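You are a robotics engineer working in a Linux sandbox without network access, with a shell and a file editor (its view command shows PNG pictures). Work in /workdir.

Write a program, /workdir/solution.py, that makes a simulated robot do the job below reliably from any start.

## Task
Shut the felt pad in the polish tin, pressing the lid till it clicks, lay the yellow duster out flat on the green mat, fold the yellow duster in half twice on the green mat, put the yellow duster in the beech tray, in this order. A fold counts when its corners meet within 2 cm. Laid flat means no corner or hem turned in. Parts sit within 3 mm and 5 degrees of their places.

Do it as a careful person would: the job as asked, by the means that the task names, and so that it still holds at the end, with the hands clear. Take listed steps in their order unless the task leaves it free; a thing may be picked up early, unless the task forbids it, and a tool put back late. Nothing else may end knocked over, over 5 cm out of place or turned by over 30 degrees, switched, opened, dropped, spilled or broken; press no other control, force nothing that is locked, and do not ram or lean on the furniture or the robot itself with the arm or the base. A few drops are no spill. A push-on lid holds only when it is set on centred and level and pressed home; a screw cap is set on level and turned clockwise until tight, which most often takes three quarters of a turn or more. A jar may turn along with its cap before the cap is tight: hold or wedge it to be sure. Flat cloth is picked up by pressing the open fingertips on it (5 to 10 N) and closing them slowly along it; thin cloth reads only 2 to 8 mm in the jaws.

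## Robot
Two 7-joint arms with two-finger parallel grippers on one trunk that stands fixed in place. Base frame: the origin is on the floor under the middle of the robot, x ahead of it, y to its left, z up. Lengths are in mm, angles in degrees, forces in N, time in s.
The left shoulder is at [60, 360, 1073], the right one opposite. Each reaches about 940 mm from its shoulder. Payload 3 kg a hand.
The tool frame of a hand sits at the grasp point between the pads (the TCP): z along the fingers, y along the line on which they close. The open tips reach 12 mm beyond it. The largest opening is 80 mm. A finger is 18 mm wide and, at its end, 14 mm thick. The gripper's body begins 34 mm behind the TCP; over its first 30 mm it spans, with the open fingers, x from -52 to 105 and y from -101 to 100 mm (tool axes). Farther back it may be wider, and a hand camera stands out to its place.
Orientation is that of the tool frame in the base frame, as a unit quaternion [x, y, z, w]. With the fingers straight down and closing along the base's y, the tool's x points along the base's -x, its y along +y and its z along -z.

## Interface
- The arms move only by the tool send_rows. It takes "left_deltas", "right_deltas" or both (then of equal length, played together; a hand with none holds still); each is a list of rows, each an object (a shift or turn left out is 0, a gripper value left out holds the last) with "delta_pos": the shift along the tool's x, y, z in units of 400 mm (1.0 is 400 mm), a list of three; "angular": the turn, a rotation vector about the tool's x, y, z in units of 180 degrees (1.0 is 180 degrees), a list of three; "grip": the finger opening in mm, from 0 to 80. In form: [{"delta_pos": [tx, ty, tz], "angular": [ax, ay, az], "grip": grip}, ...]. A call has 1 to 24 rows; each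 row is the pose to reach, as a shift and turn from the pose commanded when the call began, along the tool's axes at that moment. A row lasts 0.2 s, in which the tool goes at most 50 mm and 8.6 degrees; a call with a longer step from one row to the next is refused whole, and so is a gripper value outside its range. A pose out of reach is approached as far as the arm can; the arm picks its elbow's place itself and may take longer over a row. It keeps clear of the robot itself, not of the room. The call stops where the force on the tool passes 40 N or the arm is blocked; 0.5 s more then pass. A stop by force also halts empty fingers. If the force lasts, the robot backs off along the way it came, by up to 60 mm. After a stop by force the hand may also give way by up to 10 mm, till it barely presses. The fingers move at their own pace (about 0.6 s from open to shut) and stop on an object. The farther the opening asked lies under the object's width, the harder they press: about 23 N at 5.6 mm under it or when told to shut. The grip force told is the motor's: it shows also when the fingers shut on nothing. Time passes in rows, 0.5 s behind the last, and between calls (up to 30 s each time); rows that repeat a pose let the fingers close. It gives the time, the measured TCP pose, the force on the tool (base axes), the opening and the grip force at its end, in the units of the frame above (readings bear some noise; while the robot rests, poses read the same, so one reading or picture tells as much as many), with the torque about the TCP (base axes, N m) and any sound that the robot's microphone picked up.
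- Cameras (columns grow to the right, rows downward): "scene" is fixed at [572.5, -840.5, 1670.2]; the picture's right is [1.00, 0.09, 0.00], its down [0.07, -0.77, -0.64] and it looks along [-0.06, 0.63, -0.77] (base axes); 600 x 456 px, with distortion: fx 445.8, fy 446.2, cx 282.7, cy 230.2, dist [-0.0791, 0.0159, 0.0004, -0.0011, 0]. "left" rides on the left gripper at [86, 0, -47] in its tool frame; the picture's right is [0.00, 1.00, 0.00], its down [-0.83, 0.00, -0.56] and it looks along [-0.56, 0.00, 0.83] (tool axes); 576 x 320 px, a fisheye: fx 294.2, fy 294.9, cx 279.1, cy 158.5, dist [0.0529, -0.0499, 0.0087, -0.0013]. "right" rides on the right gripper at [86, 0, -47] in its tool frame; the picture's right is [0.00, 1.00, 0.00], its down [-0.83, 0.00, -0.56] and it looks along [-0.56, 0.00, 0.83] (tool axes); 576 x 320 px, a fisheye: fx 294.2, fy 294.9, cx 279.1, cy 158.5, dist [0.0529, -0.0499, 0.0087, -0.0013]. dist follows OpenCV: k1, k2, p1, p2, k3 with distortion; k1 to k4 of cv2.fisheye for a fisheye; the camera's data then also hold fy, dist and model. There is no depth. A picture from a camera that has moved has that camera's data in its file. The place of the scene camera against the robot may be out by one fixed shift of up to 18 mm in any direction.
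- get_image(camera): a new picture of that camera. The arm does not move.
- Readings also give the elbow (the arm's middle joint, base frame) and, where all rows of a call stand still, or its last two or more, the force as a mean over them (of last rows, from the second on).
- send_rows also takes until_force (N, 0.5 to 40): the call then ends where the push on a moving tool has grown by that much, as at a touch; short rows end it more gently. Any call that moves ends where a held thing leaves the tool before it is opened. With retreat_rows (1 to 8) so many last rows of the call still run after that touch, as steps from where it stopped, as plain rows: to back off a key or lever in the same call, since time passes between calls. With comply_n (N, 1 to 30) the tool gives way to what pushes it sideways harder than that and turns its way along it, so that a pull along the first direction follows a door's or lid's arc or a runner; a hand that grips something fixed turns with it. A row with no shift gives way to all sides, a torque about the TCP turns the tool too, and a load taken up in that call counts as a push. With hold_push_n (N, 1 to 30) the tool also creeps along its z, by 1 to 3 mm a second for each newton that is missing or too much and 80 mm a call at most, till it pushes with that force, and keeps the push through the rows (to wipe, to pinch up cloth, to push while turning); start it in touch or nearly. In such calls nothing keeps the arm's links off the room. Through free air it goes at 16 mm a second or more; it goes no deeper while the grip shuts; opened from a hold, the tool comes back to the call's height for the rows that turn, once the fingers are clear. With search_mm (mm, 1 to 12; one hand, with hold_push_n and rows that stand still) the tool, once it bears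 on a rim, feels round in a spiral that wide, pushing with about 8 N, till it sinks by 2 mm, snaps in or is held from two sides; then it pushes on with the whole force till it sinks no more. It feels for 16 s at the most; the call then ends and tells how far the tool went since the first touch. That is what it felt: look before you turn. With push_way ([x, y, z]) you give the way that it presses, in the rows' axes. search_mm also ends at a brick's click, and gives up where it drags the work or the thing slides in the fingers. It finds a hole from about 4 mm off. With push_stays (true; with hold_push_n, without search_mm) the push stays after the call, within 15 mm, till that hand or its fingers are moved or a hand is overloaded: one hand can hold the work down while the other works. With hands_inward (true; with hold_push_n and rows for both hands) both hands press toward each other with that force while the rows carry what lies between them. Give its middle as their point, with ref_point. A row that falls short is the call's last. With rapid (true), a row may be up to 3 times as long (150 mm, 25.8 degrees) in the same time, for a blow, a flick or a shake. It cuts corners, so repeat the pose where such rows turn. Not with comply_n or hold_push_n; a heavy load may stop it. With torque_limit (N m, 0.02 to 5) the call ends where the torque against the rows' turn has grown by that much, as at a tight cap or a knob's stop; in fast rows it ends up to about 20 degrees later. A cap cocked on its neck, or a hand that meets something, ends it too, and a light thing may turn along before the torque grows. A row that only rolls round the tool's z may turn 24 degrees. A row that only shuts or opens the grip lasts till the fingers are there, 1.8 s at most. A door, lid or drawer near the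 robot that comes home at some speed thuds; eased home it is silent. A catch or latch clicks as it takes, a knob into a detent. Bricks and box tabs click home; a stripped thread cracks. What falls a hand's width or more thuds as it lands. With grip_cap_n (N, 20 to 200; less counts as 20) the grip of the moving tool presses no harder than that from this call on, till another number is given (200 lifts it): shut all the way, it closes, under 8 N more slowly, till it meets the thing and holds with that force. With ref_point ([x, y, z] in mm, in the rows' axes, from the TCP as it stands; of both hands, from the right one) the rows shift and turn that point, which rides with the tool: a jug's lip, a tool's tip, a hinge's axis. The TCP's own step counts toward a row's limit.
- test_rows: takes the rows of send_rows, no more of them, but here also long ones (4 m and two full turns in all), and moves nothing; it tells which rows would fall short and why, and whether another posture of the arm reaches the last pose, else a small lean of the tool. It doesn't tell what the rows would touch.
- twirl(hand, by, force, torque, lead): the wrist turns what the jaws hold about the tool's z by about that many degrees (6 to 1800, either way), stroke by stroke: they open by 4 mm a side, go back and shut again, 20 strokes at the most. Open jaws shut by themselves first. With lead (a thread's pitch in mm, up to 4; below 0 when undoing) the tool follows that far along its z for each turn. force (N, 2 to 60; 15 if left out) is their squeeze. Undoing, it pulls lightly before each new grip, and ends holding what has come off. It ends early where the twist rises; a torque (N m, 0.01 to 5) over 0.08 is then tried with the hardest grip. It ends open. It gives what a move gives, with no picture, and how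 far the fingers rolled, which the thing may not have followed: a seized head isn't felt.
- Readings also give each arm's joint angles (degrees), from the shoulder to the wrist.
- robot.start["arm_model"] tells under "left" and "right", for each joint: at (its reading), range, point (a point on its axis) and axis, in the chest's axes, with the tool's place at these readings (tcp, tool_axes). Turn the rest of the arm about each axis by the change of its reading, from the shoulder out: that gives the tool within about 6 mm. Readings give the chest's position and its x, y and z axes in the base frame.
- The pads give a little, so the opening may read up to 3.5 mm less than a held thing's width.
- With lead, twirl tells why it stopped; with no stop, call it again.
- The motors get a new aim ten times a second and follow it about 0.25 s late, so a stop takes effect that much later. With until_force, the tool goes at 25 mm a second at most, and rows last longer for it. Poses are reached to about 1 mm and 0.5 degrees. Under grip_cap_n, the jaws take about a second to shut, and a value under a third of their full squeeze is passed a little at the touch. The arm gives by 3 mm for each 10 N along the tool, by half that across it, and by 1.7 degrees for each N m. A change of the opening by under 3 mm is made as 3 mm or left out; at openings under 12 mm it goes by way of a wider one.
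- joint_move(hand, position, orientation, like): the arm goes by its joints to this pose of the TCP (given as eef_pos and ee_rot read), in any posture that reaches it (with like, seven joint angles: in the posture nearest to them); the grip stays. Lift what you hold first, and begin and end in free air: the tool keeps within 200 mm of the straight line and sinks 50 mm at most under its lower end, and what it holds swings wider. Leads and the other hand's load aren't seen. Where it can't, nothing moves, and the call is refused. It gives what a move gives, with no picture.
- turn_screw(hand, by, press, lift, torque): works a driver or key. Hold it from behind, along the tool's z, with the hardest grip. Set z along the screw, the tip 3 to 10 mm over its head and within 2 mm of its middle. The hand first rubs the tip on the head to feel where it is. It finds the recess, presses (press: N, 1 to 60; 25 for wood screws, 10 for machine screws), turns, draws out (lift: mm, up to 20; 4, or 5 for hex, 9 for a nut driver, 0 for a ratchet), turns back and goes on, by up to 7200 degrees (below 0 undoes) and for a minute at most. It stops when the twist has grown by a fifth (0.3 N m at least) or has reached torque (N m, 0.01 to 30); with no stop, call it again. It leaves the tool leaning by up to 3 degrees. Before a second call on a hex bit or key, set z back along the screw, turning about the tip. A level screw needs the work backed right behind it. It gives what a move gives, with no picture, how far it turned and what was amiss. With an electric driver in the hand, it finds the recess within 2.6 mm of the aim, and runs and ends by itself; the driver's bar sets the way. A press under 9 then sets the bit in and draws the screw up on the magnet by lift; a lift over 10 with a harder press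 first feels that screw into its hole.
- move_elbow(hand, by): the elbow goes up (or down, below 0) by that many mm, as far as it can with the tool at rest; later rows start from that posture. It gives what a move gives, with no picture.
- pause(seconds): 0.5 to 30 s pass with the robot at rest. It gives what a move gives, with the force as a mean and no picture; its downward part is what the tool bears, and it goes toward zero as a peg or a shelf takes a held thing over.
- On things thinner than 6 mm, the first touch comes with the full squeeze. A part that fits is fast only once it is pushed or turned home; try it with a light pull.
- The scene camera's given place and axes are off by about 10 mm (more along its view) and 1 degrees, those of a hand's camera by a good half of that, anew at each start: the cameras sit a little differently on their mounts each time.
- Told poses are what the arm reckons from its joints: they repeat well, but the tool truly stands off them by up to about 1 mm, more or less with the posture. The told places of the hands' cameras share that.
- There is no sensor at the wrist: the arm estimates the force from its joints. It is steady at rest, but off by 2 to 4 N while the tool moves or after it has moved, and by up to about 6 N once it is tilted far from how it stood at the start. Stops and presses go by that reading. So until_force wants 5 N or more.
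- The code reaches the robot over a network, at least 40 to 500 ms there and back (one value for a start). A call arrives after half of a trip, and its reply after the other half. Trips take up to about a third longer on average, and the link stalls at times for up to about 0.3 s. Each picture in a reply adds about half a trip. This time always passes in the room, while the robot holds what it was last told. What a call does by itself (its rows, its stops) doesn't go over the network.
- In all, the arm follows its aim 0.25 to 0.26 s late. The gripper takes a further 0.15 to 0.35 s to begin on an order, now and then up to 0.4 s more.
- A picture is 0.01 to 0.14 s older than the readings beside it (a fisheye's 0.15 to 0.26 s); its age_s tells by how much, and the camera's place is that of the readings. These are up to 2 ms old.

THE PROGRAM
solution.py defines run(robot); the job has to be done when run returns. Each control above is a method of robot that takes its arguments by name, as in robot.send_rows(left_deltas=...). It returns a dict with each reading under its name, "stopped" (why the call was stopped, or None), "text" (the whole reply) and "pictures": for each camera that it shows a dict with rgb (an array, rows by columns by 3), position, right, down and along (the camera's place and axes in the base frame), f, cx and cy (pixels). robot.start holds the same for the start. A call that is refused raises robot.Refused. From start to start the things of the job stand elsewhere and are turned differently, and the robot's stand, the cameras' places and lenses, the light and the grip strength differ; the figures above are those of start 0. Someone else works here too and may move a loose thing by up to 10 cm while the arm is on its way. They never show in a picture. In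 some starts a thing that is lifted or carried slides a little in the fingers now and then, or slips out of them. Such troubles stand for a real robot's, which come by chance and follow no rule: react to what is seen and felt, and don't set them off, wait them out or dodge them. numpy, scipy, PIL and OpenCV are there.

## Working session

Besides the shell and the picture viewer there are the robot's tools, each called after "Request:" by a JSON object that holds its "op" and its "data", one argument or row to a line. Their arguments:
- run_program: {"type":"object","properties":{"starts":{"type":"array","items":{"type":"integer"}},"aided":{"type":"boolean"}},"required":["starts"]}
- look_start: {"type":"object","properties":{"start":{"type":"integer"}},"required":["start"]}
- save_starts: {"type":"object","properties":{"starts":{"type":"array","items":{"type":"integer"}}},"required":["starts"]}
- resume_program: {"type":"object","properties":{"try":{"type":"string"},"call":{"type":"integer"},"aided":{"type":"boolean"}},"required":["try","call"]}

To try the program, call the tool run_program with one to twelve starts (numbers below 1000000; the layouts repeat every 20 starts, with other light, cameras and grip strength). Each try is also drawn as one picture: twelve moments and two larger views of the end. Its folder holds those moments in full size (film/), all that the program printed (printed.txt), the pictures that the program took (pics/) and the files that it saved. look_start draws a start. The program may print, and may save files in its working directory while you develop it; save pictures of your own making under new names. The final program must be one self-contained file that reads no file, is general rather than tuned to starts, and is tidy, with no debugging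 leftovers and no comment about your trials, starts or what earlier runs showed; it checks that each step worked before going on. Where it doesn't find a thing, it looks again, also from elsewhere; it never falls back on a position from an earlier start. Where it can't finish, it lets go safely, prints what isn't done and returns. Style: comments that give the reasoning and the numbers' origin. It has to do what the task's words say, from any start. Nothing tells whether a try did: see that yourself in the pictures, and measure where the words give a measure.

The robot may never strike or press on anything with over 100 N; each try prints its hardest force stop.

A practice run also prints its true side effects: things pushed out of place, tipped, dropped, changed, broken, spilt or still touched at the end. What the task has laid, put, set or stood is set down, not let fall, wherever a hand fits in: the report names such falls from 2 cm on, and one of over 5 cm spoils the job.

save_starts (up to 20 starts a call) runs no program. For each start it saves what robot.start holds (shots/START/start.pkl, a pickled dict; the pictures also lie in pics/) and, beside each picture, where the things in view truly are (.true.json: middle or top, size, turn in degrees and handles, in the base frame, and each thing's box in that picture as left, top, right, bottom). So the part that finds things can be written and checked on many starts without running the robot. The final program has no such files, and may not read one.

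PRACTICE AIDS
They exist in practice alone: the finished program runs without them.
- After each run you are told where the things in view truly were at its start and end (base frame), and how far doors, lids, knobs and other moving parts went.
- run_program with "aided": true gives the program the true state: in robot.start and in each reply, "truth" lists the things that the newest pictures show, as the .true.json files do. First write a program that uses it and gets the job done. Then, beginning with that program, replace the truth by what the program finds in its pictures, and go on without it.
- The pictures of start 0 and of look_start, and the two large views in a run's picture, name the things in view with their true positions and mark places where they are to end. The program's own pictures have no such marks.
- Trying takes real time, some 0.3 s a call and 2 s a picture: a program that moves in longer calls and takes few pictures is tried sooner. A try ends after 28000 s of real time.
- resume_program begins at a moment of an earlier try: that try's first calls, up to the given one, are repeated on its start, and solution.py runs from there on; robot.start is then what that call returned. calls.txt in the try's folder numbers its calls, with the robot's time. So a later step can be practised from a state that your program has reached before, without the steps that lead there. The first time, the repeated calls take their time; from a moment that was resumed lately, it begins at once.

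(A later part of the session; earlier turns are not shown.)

```bash
cd /workdir && sed -n 800,1110p solution.py
```

```text
        raise Unfinished(f'the {name} does not stay in one place')

    def take(self, name, target):
        """Take hold of a round thing, in a way that also reaches the target."""
        grasp = GRASPS[name.split()[-1]]
        self.arms.grip(['right'], grasp.opening)
        aim = self.approach(name, grasp, target)
        self.travel(aim)
        self.arms.move({'right': aim.shifted(32 * Z)}, within=0.8)
        if self.arms.feel({'right': aim}, 10):
            raise Unfinished(f'a finger landed on the {name}')
        self.arms.grip(['right'], 0, grasp.force)
        if abs(self.arms.opening('right') + 1.5 - 2 * ROUND[name].radius) > 5:      # the pads give a little
            raise Unfinished(f'the {name} is not in the jaws')
        self.held, self.width = aim, self.arms.opening('right')

    def holds(self):
        return self.held is not None and self.arms.opening('right') > self.width - 4

    def bring(self, name, aim):
        """Carry what is held to above the aim, and make sure that it has not slipped out."""
        self.travel(aim)
        if not self.holds():
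            raise Unfinished(f'the {name} slipped from the hand')

    def release(self):
        self.held = None
        self.arms.grip(['right'], min(80, self.arms.opening('right') + 16))
        self.arms.rise('right', CARRY)

    def set_down(self, aim):
        self.travel(aim)
        self.arms.move({'right': aim.shifted(36 * Z)})         # there may be a tin hanging from a lid
        self.arms.feel({'right': aim.shifted(-2 * Z)})
        self.release()

    def free_right_hand(self):
        """What is still held goes back to where it was taken."""
        if self.holds():
            self.set_down(self.held)
        else:
            self.release()

    def draw_closer(self, key):
        """A thing at the very end of the arm's reach is gripped by its near half, leaning steeply, and slid nearer."""
        place, grasp = self.places[key], Grasp(19, GRASPS[key].opening + 6, 20)      # the tips' lowest edge 4 mm over the bench
        out = unit(place - shoulder('right'))
        aim = next(filter(None, (self.grasp_at(key, place - short * out, grasp, 44, -3) for short in range(0, 17, 2))), None)
        if aim is None:
            raise Unfinished(f'the {key} is out of reach')
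        self.arms.grip(['right'], grasp.opening)
        self.travel(aim)
        self.arms.feel({'right': aim}, 10)
        self.arms.grip(['right'], 0, grasp.force)
        self.arms.move({'right': aim.shifted(-45 * out)}, step=10)
        self.places[key] = place - 45 * out
        self.release()

    def start_over(self):
        self.free_right_hand()
        for key, place in self.places.items():
            if self.grasp_at(key, place, GRASPS['lid'], 30) is None:
                self.draw_closer(key)

    def persist(self, step, tidy, tries=4):
        """Try a step again after what went wrong has been tidied up."""
        for attempt in range(tries):
            try:
                return step()
            except Unfinished as trouble:
                if attempt == tries - 1:
                    raise
                print(f'Trying again: {trouble}.')
                tidy()

    def put_pad_in_tin(self):
        self.see_tray()
        for name in ('empty tin', 'pad', 'lid'):
            self.seek(name)
        self.persist(self.try_pad, self.start_over)
        del self.places['pad']

    def try_pad(self):
        self.take('pad', self.places['tin'])
        aim = self.approach('empty tin', Grasp(TIN_HIGH + TIP, 40, 0))
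        # The jaws are wider than the mouth: stop with the tips' lowest edge 2 mm over the rim, 11 mm above the wax.
        aim = aim.shifted((2 + TIP * (np.cos(np.radians(aim.pitch)) - 1) + 9 * np.sin(np.radians(aim.pitch))) * Z)
        self.bring('pad', aim)
        self.arms.move({'right': aim.shifted(16 * Z)}, within=0.8)
        bumped = self.arms.feel({'right': aim}, 8)
        centre, share = fit_rings(self.look('right'), self.places['tin'], TIN_WALL)
        if bumped and self.arms.pose('right').at[2] > aim.at[2] + 4 or share < 0.4 or length(centre - flat(aim.at)) > 4:
            raise Unfinished('the pad does not hang in the tin')
        self.release()
        if find_round(self.close_look(aim), 'filled tin', centre, 40) is None:
            raise Unfinished('the pad is not in the tin')

    def shut_tin(self):
        self.persist(self.try_lid, self.start_over)
        del self.places['lid']

    def try_lid(self):
        self.take('lid', self.places['tin'])
        aim = self.approach('filled tin', GRASPS['lid']._replace(high=GRASPS['lid'].high + SHUT_HIGH - LID_HIGH))
        self.bring('lid', aim)
        self.arms.move({'right': aim.shifted(17 * Z)}, within=0.5)           # the lid goes 11 mm over the neck
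        self.arms.heard = ''
        if not self.arms.feel({'right': aim.shifted(-8 * Z)}, 6):
            raise Unfinished('the lid met no tin')
        for force in (20, 30):     # push fits take up to 30 N, but so near the force limit the lid's jolt can trip it
            pose = self.arms.pose('right')
            self.arms.play([{'right': pose}] * 10, hold_push_n=force, push_way=list(pose.turn().inv().apply(-Z)))
            if 'snap' in self.arms.heard or 'click' in self.arms.heard:
                break
        else:
            raise Unfinished('the lid did not click')
        self.release()
        found = find_round(self.close_look(aim), 'shut tin', self.places['tin'], 40)
        if found is None:
            self.seek('shut tin')
        else:
            self.places['tin'] = found

    # ------------------------------------------------------------ making room

    def carry_tin(self, place):
        def step():
            self.take('shut tin', place)
            self.set_down(self.grasp_at('tin', place, GRASPS['tin'], self.held.pitch))
            self.places['tin'] = place
        self.persist(step, self.start_over)

    def slide_tray(self, route):
        """By its left wall, without lifting it."""
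        def on_wall(tray, high=23):
            return Aim(tray.centre + (TRAY_SIDE - TRAY_WALL) / 2 * tray.across + (BENCH + high) * Z, tray.angle)

        def step():
            tray = self.see_tray()
            self.stand_aside('left', on_wall(route[-1]).at)
            self.arms.move({'right': on_wall(tray, 100)._replace(grip=26)}, {'right': on_wall(tray, 45)}, within=1.5)
            if self.arms.feel({'right': on_wall(tray)}, 10):
                raise Unfinished('a finger landed on the tray')
            self.arms.grip(['right'], 0)
            if self.arms.opening('right') < 3:
                raise Unfinished("the tray's wall is not in the jaws")
            self.arms.move(*({'right': on_wall(stop)} for stop in route), step=20, turn=4)
            self.tray = route[-1]
            self.release()
            if length(self.see_tray().centre - route[-1].centre) > 12:
                raise Unfinished('the tray did not follow the hand')
        self.persist(step, self.release, 3)

    def plan_tray_moves(self, home, tin):
        """Routes of the tray out of the lane, from there to where both hands reach into it, and home again, or None.

        That berth is 32 mm to the right of the folded duster. It keeps 37 mm from the bench's edge, where the camera
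        of a hand that hooks the duster comes down low; nearer than x = 470 the right elbow would fold up fully."""
        berths = [tray_at(max(self.edge + 155, 470) + forward, self.hem_line - 230, 0) for forward in (30, 20, 10, 0)]
        berth = next((berth for berth in berths if berth.gap(tin) > LID_RADIUS + 15), berths[-1])
        limit = self.lane[1] - 190
        out = plan_tray_route(home, right_of(home, limit), tin) if home.corners()[:, 1].max() > limit + 3 else []
        if out is None:
            return None
        over, back = (plan_tray_route(start, [berth], tin) for start in (([home] + out)[-1], home))
        return over and back and (out, over, back[-2::-1] + [home])

    def make_room(self):
        """Board and tray overlap the mat. Choose a lane for the duster between them and clear its right side.

        The duster sweeps 175 mm to either side of the lane. Within these bounds of the lane it lies wholly
        on the mat, and the board need never be pushed by more than the 5 cm that are allowed."""
        board = self.see_board()
        self.lane = self.mat.centre + np.clip(board.corners()[:, 1].min() - self.mat.centre[1] - 175, -30, 15) * Y
        # A wrist gets stuck within 230 mm of its shoulder, so hems are hooked as near the robot's middle as lane and mat allow.
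        self.hem_line = np.clip(20, self.lane[1] - 25, min(self.lane[1] + 85, self.mat.centre[1] + 115))
        tray, tin = self.see_tray(), self.places['tin']
        swept = Box(self.lane, 0, 350, 330)
        for spot in [tin] + [tin + far * heading(way) for far in range(20, 201, 20) for way in (-90, -45, 0)]:
            clear = swept.gap(spot) > LID_RADIUS and (spot is tin or (
                tray.gap(spot) > 60 and self.grasp_at('tin', spot, GRASPS['tin'], 0) and spot[1] > self.mat.centre[1] - 460))
            moves = clear and self.plan_tray_moves(tray, spot)
            if moves:
                break
        else:
            raise Unfinished('there is no room for the duster')
        out, *self.tray_moves = moves
        if spot is not tin:
            self.tin_home = tin
            self.carry_tin(spot)
        if out:
            self.tray_way_home = out[-2::-1] + [tray]
            self.slide_tray(out)

    def put_back(self):
        if self.tray_way_home:
            route, self.tray_way_home = self.tray_way_home, []
            self.slide_tray(route)
        if self.tin_home is not None:
            place, self.tin_home = self.tin_home, None
            self.carry_tin(place)

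    def push_board(self):
        """Nudge the board's nearer end out of the lane with shut fingers. It mostly turns, so its middle moves little."""
        board = self.see_board()
        need = self.lane[1] + 175 - board.corners()[:, 1].min()
        if need > 5:
            along = -np.sign(board.angle) * (140 if abs(board.angle) > 8 else 60)
            spot = board.centre - BOARD[1] / 2 * board.across + along * board.along + (BENCH + TIP + 7) * Z
            start = Aim(spot - 30 * board.across, board.angle - 180, pitch=20, grip=0)     # leaning, to reach a far end
            # The corner moves a sixth more than the spot that is pushed.
            end = start._replace(at=spot + (0.85 * need - FINGER) * board.across)
            self.arms.move({'left': start.shifted(90 * Z)}, {'left': start})
            self.arms.move({'left': end}, step=10)
            self.arms.move({'left': end.shifted(-10 * board.across)}, {'left': end.shifted(100 * Z - 10 * board.across)})

    # ------------------------------------------------------------ handling cloth

    def land(self, aims):
        """Set the fingertips on the cloth."""
        for hand in set(HANDS) - set(aims):
            self.stand_aside(hand, aims[other(hand)].at)
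        self.arms.move({hand: aim.shifted(110 * Z) for hand, aim in aims.items()},
                       {hand: aim.shifted(30 * Z) for hand, aim in aims.items()}, within=2)
        self.arms.move(aims, step=10, within=5)

    def press(self, hands, force, *stages, step=25.0, grips=(None,) * 3):
        """Press with that force: first on the spot, through the given openings, then along the level stages."""
        poses = {hand: self.arms.pose(hand) for hand in hands}
        rows = [{hand: pose._replace(grip=grip) for hand, pose in poses.items()} for grip in grips]
        level = [{hand: aim._replace(at=flat(aim.at) + poses[hand].at[2] * Z) for hand, aim in stage.items()} for stage in stages]
        if level:
            rows += self.arms.rows(level, step, 7.5)
        # If the push overshoots and ends the call, what is left undone shows in the jaws or in the next picture.
        if not self.arms.play(rows[:24], hold_push_n=force) and len(rows) > 24:
            self.press(hands, force, stages[-1], step=step, grips=(None,))

    def slide(self, hand, start, *ends):
        """Two fingertips pressed on the cloth drag it along, and turn it, without creasing it."""
        self.land({hand: start})
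        for end in ends:
            self.press([hand], 5, {hand: end})
        self.arms.lift([hand], 60)

    def pinch(self, aims, what):
        """Gather a ridge under each hand, first with the least force that does, so as to leave lower layers alone."""
        for force in (5, 7, 7, 8):
            self.land(aims)
            self.press(HANDS, force, grips=(None, None, None, 0))
            self.arms.play([{hand: self.arms.pose(hand).shifted(2 * Z)._replace(grip=0) for hand in HANDS}] * 2)
            if min(map(self.arms.opening, HANDS)) > 1:
                return
            self.spread()
        raise Unfinished(f'{what} could not be pinched')

    def spread(self):
        """Opening under pressure flattens the pinched ridges."""
        self.press(HANDS, 6, grips=(0,) * 6 + (46, 46))
        self.arms.lift(HANDS, 50)

    def hem_aim(self, hand, x, y, high, roll, grip):
        """A hand that holds hems beside the other one; a positive roll points its fingers away from the robot.

        The wrists lean apart by 20 degrees in all for the hands to fit side by side; the more cramped one leans less."""
        lean = 10.2 + SIDE[hand] * (1.8 - np.clip(self.hem_line / 10, -4, 4))
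        return upright(hand, np.array([x, y, BENCH + high]), grip=grip)._replace(roll=roll * SIDE[hand], pitch=-lean)

    def hook(self, ys, layers):
        """Lift all layers by their hems, which jut out over the bench's edge; a pinch from above gets the top one only.

        The fingers lean by 20 degrees toward the bench, as far as the arms go so near the trunk. The outer
        one dips under the overhang, comes up along the edge, and stays put while the inner one shuts on it.
        It rises as soon as it meets the hems, since they stick to its pad and would be bent under by a level push.
        Returns 0 if all layers came along. If not, they are laid back, and it returns how much farther they should jut out."""
        def stage(x, z, opening=76, grip=None, roll=20):
            """The outer fingertip x inside the edge and z above the bench."""
            aims = {}
            for hand, y in ys.items():
                aim = self.hem_aim(hand, self.edge + x, y, z, roll, opening if grip is None else grip)
                aims[hand] = aim.shifted(aim.turn().apply([0, SIDE[hand] * opening / 2, -TIP]))
            return aims

        # The elbows swing out while the hands are well apart, and once more when they have come together.
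        for place in ([170, 150, 260], [125, 40, 220]):
            for hand, y in ys.items():
                ready = upright(hand, np.array([self.edge, y, BENCH]) + place * np.array([1, SIDE[hand], 1]))
                self.arms.fly(hand, ready, 20)
                self.arms.swing(hand, ready)
        self.arms.move(stage(45, 70))
        self.arms.move(stage(-29, 25), stage(-29, -15), step=20, within=1)
        self.arms.move(stage(-10, -15), step=4, within=5)
        self.arms.move(stage(-2.5, -5), stage(3, 4), stage(9, 11), step=3, within=5)
        self.arms.play([stage(9, 11, opening) for opening in np.linspace(76, 13, 12)] + [stage(9, 11, 4, 0)] * 3, grip_cap_n=40)
        self.arms.grip(HANDS, 0)
        lifting = [stage(9, 11, 4, 0), stage(28, 48, 4, 0), stage(92, 100, 4, 0, 10)]
        # A layer reads a little over 1 mm; a drooping hem that stands crosswise between the pads reads 13 mm.
        crosswise = max(map(self.arms.opening, ys)) > 9
        if min(map(self.arms.opening, ys)) > 0.9 * layers and not crosswise:
            self.arms.move(*lifting, step=12, within=10)
            # One layer that is doubled reads like two, but the missed one then still lies at the edge, in view of
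            # the lifted hands. The short packet of four layers hangs across that view.
            if layers > 2 or all(self.look(hand).shows('yellow', plane([self.edge + 12, y], 12, BENCH + 3, 2.0)).mean() < 0.15
                                 for hand, y in ys.items()):
                return 0
            self.arms.move(*lifting[::-1], step=12, within=5)
        self.arms.play([stage(9, 11, opening) for opening in np.linspace(13, 76, 12)])
        self.arms.move(stage(-20, 11), step=6, within=10)
        self.arms.move(stage(-20, 50), stage(45, 90), stage(110, 130, roll=0), within=10)
        return -4 if crosswise else 3

    def turn_duster(self, hand, turn, x, high):
```

```bash
cd /workdir && sed -n 1110,1401p solution.py
```

```text
    def turn_duster(self, hand, turn, x, high):
        """Turn the folded duster anticlockwise where it has most room, then slide it to x on the line for hooking."""
        box, goal = Box.around(self.outline, -turn), np.array([x, self.hem_line, 0])
        pivot = np.array([box.centre[0], self.lane[1] - 8, 0])
        ahead = turn - 90                      # a half turn is shared between both ends of the wrist's range
        start = upright(hand, box.centre + (ON_CLOTH + high - 3) * Z, box.angle + ahead, 80 if box.long > 200 else 60)
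        self.slide(hand, start, start._replace(at=pivot), upright(hand, pivot, ahead), upright(hand, goal, ahead))
        self.see_duster(goal, high)

    def take_hems(self, loose, high):
        """Draw the folded duster over the bench's near edge and hook it. Its loose corners are on the side `loose`.

        The hands hold 18 mm inside those corners, and as near the other side as leaves them room, 105 mm apart.
        Returns the hands' y, and how far it jutted out."""
        asides = {hand: SIDE[hand] * (58 if hand == loose else 47) for hand in HANDS}

        def ends():
            box = Box.around(self.outline)
            rim = self.outline - box.centre
            line = (rim @ box.along)[abs(rim @ box.across - asides[loose]) < 8]
            return box, line.min(), line.max()

        _, near, far = ends()
        span, slides, overhang = far - near, 0, FINGER         # hems that jut out much farther than that droop
        for _ in range(10):
            # A hem that droops looks shorter from above than it is; the far end then tells the truth.
            box, near, far = ends()
            jut = self.edge - box.centre[0] - min(near, far - span)
            # Slack in the cloth swallows small slides, so each further one has more leeway.
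            if abs(jut - overhang) < 2 + slides and abs(box.centre[1] - self.hem_line) < 15 and abs(box.angle) < 2 + slides / 2:
                ys = {hand: box.centre[1] + aside for hand, aside in asides.items()}
                farther = self.hook(ys, 2 if span > 0.75 * CLOTH else 4)
                if not farther:
                    return ys, jut
                place, overhang, slides = box.centre, np.clip(overhang + farther, 10, 22), 0
            else:
                # Pulled by its leading part, the cloth stays taut and its layers together.
                lead = np.sign(jut - overhang) * max(0, box.long / 2 - 95)
                start = upright('left', box.centre + lead * box.along + (ON_CLOTH + high - 3) * Z, box.angle, 80 if box.long > 200 else 60)
                place, slides = np.array([box.centre[0] + jut - overhang, self.hem_line, 0]), slides + 1
                self.slide('left', start, upright('left', place + lead * X))
            self.see_duster(place, high)
        raise Unfinished('all layers of the duster could not be hooked')

    # ------------------------------------------------------------ the duster

    def fetch_duster(self):
        """The duster lies in a Z-shaped pleat along the board. Drag it onto the mat and turn it across the lane."""
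        board = self.see_board()
        strip = Box.around(self.see_duster(board.centre + 50 * Y, BOARD_HIGH + 2))
        # Both fingertips, 47 mm from the TCP, are to bear on the board, and on the pleat where it has three layers.
        spots = [(abs(along) + 3 * abs(across - 12), strip.centre + along * strip.along + across * strip.across)
                 for along in range(-110, 111, 5) for across in range(-15, 21, 5)]
        spots = [(cost + 20 * max(0, 10 + max(board.gap(spot + end * strip.along) for end in (-47, 47))), spot) for cost, spot in spots]
        spot = min(spots, key=lambda choice: choice[0])[1]
        self.land({'left': upright('left', spot + (ON_CLOTH + BOARD_HIGH + 1) * Z, strip.angle, 80)})
        brink = upright('left', spot - (BOARD[1] / 2 + 22 + (spot - board.centre) @ board.across) * board.across, board.angle)
        self.press(['left'], 5, {'left': brink})
        self.arms.move({'left': brink.shifted((ON_CLOTH + 2) * Z)}, step=5, within=5)
        self.press(['left'], 5, {'left': brink.shifted(-60 * board.across)})
        self.press(['left'], 5, {'left': upright('left', self.lane + [(spot - strip.centre) @ strip.along, -30, 0])})
        self.arms.lift(['left'], 60)
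        strip = Box.around(self.see_duster(self.lane, 6))
        if self.mat.gap(strip.centre) > -60:
            raise Unfinished('the duster did not come off the board')
        self.push_board()

        # The pleat's upper hem faces left. A quarter turn makes it face away from the robot, with the lower
        # hem, which runs 9.5 degrees off the outline, square to the lane at the mat's near side.
        goal = self.lane - 140 * X
        for attempt in range(3):
            if attempt and length(strip.centre - goal) < 10 and abs(strip.angle + 99.5) < 3:
                break
            halfway = [] if attempt else [upright('left', self.lane, (strip.angle - 99.5) / 2).shifted(-12 * X)]
            self.slide('left', upright('left', strip.centre + 12 * strip.across + (ON_CLOTH + 1) * Z, strip.angle, 80),
                       *halfway, upright('left', goal + 12 * X, -99.5))
            strip = Box.around(self.see_duster(goal, 6), -100)
        return strip

    def lay_flat(self):
        strip = self.fetch_duster()
        self.flatten(lambda: self.open_pleat(strip), 'pleated')

    def flatten(self, open_out, shape):
        """Open the pleated or folded duster out, and lay it afresh until it can be smoothed."""
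        for attempt in range(5):
            try:
                if attempt:
                    self.lay_again(shape if attempt == 1 and area(self.outline) < 0.7 * CLOTH ** 2 else 'turned in')
                else:
                    open_out()
            except Stopped as trouble:
                print(f'Going on from how the duster lies: {trouble}.')
                self.let_go()
            if self.smooth():
                return
        raise Unfinished('the duster does not lie flat')

    def along_hem(self, x, high, roll=0):
        """Both hands on a hem that runs across the lane, x beyond its middle. They hold 30 mm inside the corners, with 4 mm of slack."""
        return {hand: upright(hand, self.lane + [x, 120 * SIDE[hand], ON_CLOTH + high], grip=0)._replace(roll=roll * SIDE[hand])
                for hand in HANDS}

    def lay_hem(self, side, *way):
        """Carry the hem along the way and lay it on the mat's far (1) or near (-1) side.

        The fingers come down pointing outward, and the hem with them, so that it does not land under the cloth.
        They straighten as they sink, which keeps the low end of the palm 14 mm over the bench."""
        self.arms.move(*way, self.along_hem(67 * side, 80, 25 * side), self.along_hem(114 * side, 35, 32 * side), step=30, within=10)
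        self.arms.move(self.along_hem(113 * side, 24, 32 * side), self.along_hem(111 * side, 10, 24 * side),
                       self.along_hem(109 * side, 8), step=8, turn=5, within=8)
        self.spread()

    def open_pleat(self, strip):
        """Pinch the top layer 30 mm inside both ends of its hem, and carry that hem over in an arc."""
        # The layers may have shifted. The top one sticks out at the left end, where the corner of its hem shows.
        along, across = heading(strip.angle + 9.5), heading(strip.angle + 99.5)
        s, t = self.outline @ along, self.outline @ across
        corner = s.min() * along + t[s < s.min() + 15].max() * across
        # Over the other layers both fingertips have to be well inside the hem, or they gather those too.
        aims = {hand: upright(hand, corner + far * along - inside * across + (ON_CLOTH + 1) * Z, bearing(across), 38)
                for hand, far, inside in (('left', 30, 31), ('right', 270, 46))}
        self.pinch(aims, 'the top layer of the duster')
        self.lay_hem(1, {hand: aim.shifted(29 * X - 4 * Y + 74 * Z)._replace(grip=0) for hand, aim in aims.items()},
                     self.along_hem(-18, 115, 10))

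    def lay_again(self, shape):
        """What is pleated, folded or turned in falls open when the duster hangs from the two corners of a hem that lies free."""
        corners = corners_of(self.outline)
        if shape == 'folded':
            side, left, right = 1, 2, 1
        elif shape == 'pleated' or max(length(corners[2] - corners[1]), length(corners[3] - corners[0])) < CLOTH - 25:
            # Only the right hand pinches over three layers. If it got them all, or if that
            # left the duster narrowed by a doubled side hem, the left hem is the free one.
            side, left, right = -1, 2, 3
        else:
            # A corner that is turned in lies nearest to the middle; the hem across from it is taken.
            worst = np.argmin(np.linalg.norm(corners - Box.around(self.outline).centre, axis=1))
            side, left, right = (1, 2, 1) if worst in (0, 3) else (-1, 3, 0)
        hem = unit(corners[left] - corners[right])
        aims = {hand: upright(hand, corners[end] + 29 * (side * left_of(hem) - SIDE[hand] * hem) + ON_CLOTH * Z, bearing(hem) - 90, 38)
                for hand, end in zip(HANDS, (left, right))}
        if shape == 'pleated':     # turned any other way, the left hand would gather the fold beside it too
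            aims['left'] = self.along_hem(105, 0)['left']._replace(grip=38)
        self.pinch(aims, 'a hem of the duster')
        # 265 mm of cloth hang from the hands, so it has to touch down that far from where the hem will land.
        start = next(x for x in range(170, 0, -5) if all(spare_reach(*item) > 8 for item in self.along_hem(-x * side, 285).items()))
        # A side hem is turned as it rises, or one hand would come up under the other arm.
        middle, half, turn = (aims['left'].at + aims['right'].at) / 2, length(aims['left'].at - aims['right'].at) / 2, bearing(hem) - 90
        rising = [{hand: upright(hand, middle + half * SIDE[hand] * heading(90 + turn * share) + high * Z, turn * share, 0)
                   for hand in HANDS} for share, high in ((0.7, 90), (0.3, 200))]
        self.arms.move(*rising, self.along_hem(0, 320), self.along_hem(-start * side, 285), step=20, within=10)
        self.arms.rest(2)          # until it has stopped swinging
        self.arms.move(self.along_hem((12 - start) * side, 255), self.along_hem(-60 * side, 205), step=10, within=10)
        self.lay_hem(side, self.along_hem(10 * side, 150, 10 * side))

    def smooth(self):
        """Shut fingertips draw opposite corners to their places on the mat, one diagonal after the other.

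        They aim 4 mm too far, and slip by that once the diagonal is taut. Returns whether the duster lies flat;
        what is turned in is only dragged along."""
        square = Box(self.lane, 0, CLOTH + 6, CLOTH + 6).corners()
        for stroke in range(9):
            outline = self.see_duster(self.lane)
            corners, blunt = corners_of(outline), blunt_corners(outline)
            if not blunt and is_flat(outline, np.clip(stroke + 1, 3, 9)) and max(map(self.mat.gap, corners)) < -2:
                return True
            # Ripples take up to a fifth of the area, and a stroke along each diagonal draws most of them out.
            if area(outline) < (0.7 if stroke < 2 else 0.9) * CLOTH ** 2 or blunt and stroke > 2 or stroke == 8:
                return False
            ends = {'left': 3, 'right': 1} if stroke % 2 else {'left': 2, 'right': 0}
            way = unit(corners[ends['left']] - corners[ends['right']])
            aims = {hand: upright(hand, corners[end] - 32 * SIDE[hand] * way + ON_CLOTH * Z, grip=0) for hand, end in ends.items()}
            self.land(aims)
            self.press(HANDS, 5, {hand: aims[hand].shifted(square[end] - corners[end]) for hand, end in ends.items()}, step=4)
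            self.arms.lift(HANDS, 60)

    def fold_once(self):
        # The cloth creases cleanly within 6 mm of its middle thread, whose ends lie some 3 mm askew of the corners' middle.
        for attempt, askew in enumerate((3, 0, -3)):
            if attempt:
                print('Trying again: the first fold is uneven.')
                self.flatten(lambda: self.lay_again('folded'), 'folded')
            self.fold_by_middle(askew)
            outline = self.see_duster(self.lane, 4)
            # The open side is 10 mm longer than the duster when the hems cover each other, and more by any stagger.
            box = Box.around(outline)
            open_side = outline[(outline - box.centre) @ box.along > box.long / 2 - 35]
            if is_even(outline, CLOTH / 2 + 1) and np.ptp(open_side @ box.across) < CLOTH + 17:
                return
        raise Unfinished('the corners of the first fold do not meet')

    def fold_by_middle(self, askew):
        """Lifted by its middle line the duster hangs in two equal halves. Laid down in a drag, they stay so."""
        corners = corners_of(self.outline)
        centre, way = corners.mean(axis=0), unit(corners[2:].mean(axis=0) - corners[:2].mean(axis=0))
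        # The side hems bow, so they are measured on that line; the pinches stay 18 mm inside them.
        line = ((self.outline - centre) @ way)[abs((self.outline - centre) @ left_of(way)) < 20]
        spots = {hand: line[line * SIDE[hand] > 0].mean() - 18 * SIDE[hand] for hand in HANDS}
        self.pinch({hand: upright(hand, centre + spot * way + askew * SIDE[hand] * X + (ON_CLOTH - 1) * Z, bearing(way) - 90, 44)
                    for hand, spot in spots.items()}, 'the middle of the duster')
        half = (spots['left'] - spots['right']) / 2

        def stage(x, high, grip=0):
            return {hand: upright(hand, self.lane + [x, half * SIDE[hand], BENCH + high], grip=grip) for hand in HANDS}

        far = next(x for x in range(175, 0, -5) if all(spare_reach(*item) > 8 for item in stage(x, 175).items()))
        self.arms.move(stage((centre - self.lane)[0], 190), stage(far, 175), step=25, within=10)
        if min(map(self.arms.opening, HANDS)) < 0.8:
            raise Unfinished('the duster slipped from a hand')
        self.arms.move(stage(80, 132), stage(-45, 35), stage(-75, 20), step=20, within=10)
        self.arms.move(stage(-80, 22, 30), stage(-85, 30, 30), stage(-90, 70, 30), step=10, within=10)

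    def fold_twice(self):
        """Turn the half-folded duster end on to the robot, hook both layers of its near end and carry them over."""
        self.turn_duster('left', 90, Box.around(self.outline).centre[0], 4)
        ys, jut = self.take_hems('left', 4)
        _, far_folded, far_open, _ = corners_of(self.outline)
        far = (far_open[0] + far_folded[0]) / 2
        skew = far_open[1] - 10 - ys['left']           # the loose corners stand 10 mm out from the left hand's line

        def stage(x, high, roll, grip=0):
            return {hand: self.hem_aim(hand, x, y + 2.5 * SIDE[hand] + skew, high, roll, grip) for hand, y in ys.items()}

        # The fingers roll over with the hems, which then end 17 mm beyond the TCP and as much again as they jutted out.
        end = far - 17 - jut
        self.arms.move(stage(far - 160, 120, 0), stage(far - 90, 100, -10),
                       stage(end - 8, 55, -20), stage(end, 30, -20), step=20, within=2)
        self.arms.grip(HANDS, 12)          # at rest, since jaws that open late would take the hems along
        self.arms.move(stage(end + 7, 32, -20, 20), stage(end + 22, 45, -20, 30), stage(end + 35, 90, -15, 30), step=10, within=10)
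        # The outer layer's way round the others makes an even packet 5 mm longer than half the duster.
        if not is_even(self.see_duster(np.array([far - CLOTH / 4, self.hem_line, 0]), 6), CLOTH / 2 + 5):
            raise Unfinished('the corners of the second fold do not meet')

    def put_in_tray(self):
        """Hook the packet by both ends of its four hems, so that no corner can droop, and lay it into the tray in a drag."""
        self.turn_duster('right', 180, self.edge + 130, 6)
        over, self.tray_way_home = self.tray_moves
        self.slide_tray(over)
        ys, _ = self.take_hems('right', 6)
        tray, middle = self.tray, Box.around(self.outline).centre[1]

        def stage(x, y, high, roll=0, grip=0):
            """The middle of the hems at x and y, and so high above the bench."""
            return {hand: self.hem_aim(hand, x, y + ys[hand] - middle + 1.5 * SIDE[hand], high, roll, grip) for hand in HANDS}

        x, y, _ = tray.centre
        self.arms.move(stage(self.edge + 100, middle, 160), stage(self.edge + 130, middle, 210), stage(x + 95, y, 210), step=20, within=10)
        if min(map(self.arms.opening, HANDS)) < 1:
            raise Unfinished('the duster slipped from a hand')
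        # The fold touches down just inside the far wall. The slope is gentle enough to keep the layers taut.
        self.arms.move(stage(x + 95, y, 162), stage(x + 62, y, 140), stage(x + 16, y, 95, 10),
                       stage(x - 25, y, 50, 20), stage(x - 47, y, 30, 20), step=12, within=10)
        self.arms.move(stage(x - 52, y, 34, 20, 24), stage(x - 62, y, 50, 20, 34), stage(x - 55, y, 80, 10, 34), step=10, within=10)
        self.arms.move(stage(x + 40, y + 40, 160, 0, 34), step=20, within=20)
        packet = Box.around(self.see_duster(tray.centre, TRAY_FLOOR + 6))
        if max(abs(packet.long - CLOTH / 2), abs(packet.wide - CLOTH / 2)) > 28 or max(map(tray.gap, packet.corners())) > 0:
            raise Unfinished('the duster does not lie folded within the tray')

    # ------------------------------------------------------------ ending

    def let_go(self):
        """Set down what is held, cloth included, and clear the hands."""
        if self.held:
            self.free_right_hand()
        holding = [hand for hand in HANDS if 0.8 < self.arms.opening(hand) < 10]
        if holding:
            self.arms.move({hand: self.arms.pose(hand).shifted(-max(0, self.arms.pose(hand).at[2] - BENCH - 45) * Z)
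                            for hand in holding}, step=15, within=20)
        self.arms.grip(HANDS, 40)
        for hand in HANDS:
            self.arms.rise(hand, BENCH + 140)


def run(robot):
    job = Job(robot)
    steps = [('find the mat', job.survey), ('put the pad in the tin', job.put_pad_in_tin), ('shut the tin', job.shut_tin),
             ('clear the mat', job.make_room), ('lay the duster flat', job.lay_flat), ('fold it once', job.fold_once),
             ('fold it again', job.fold_twice), ('put it in the tray', job.put_in_tray),
             ('put back what was moved aside', job.put_back)]
    for index, (_, step) in enumerate(steps):
        try:
            step()
        except (Unfinished, robot.Refused) as trouble:
            print(f'Stopped: {trouble}. Not done: ' + ', '.join(name for name, _ in steps[index:]) + '.')
            try:
                job.let_go()
                job.put_back()
            except (Unfinished, robot.Refused) as trouble:
                print(f'Could not tidy up: {trouble}.')
            return
    print('Done.')
```

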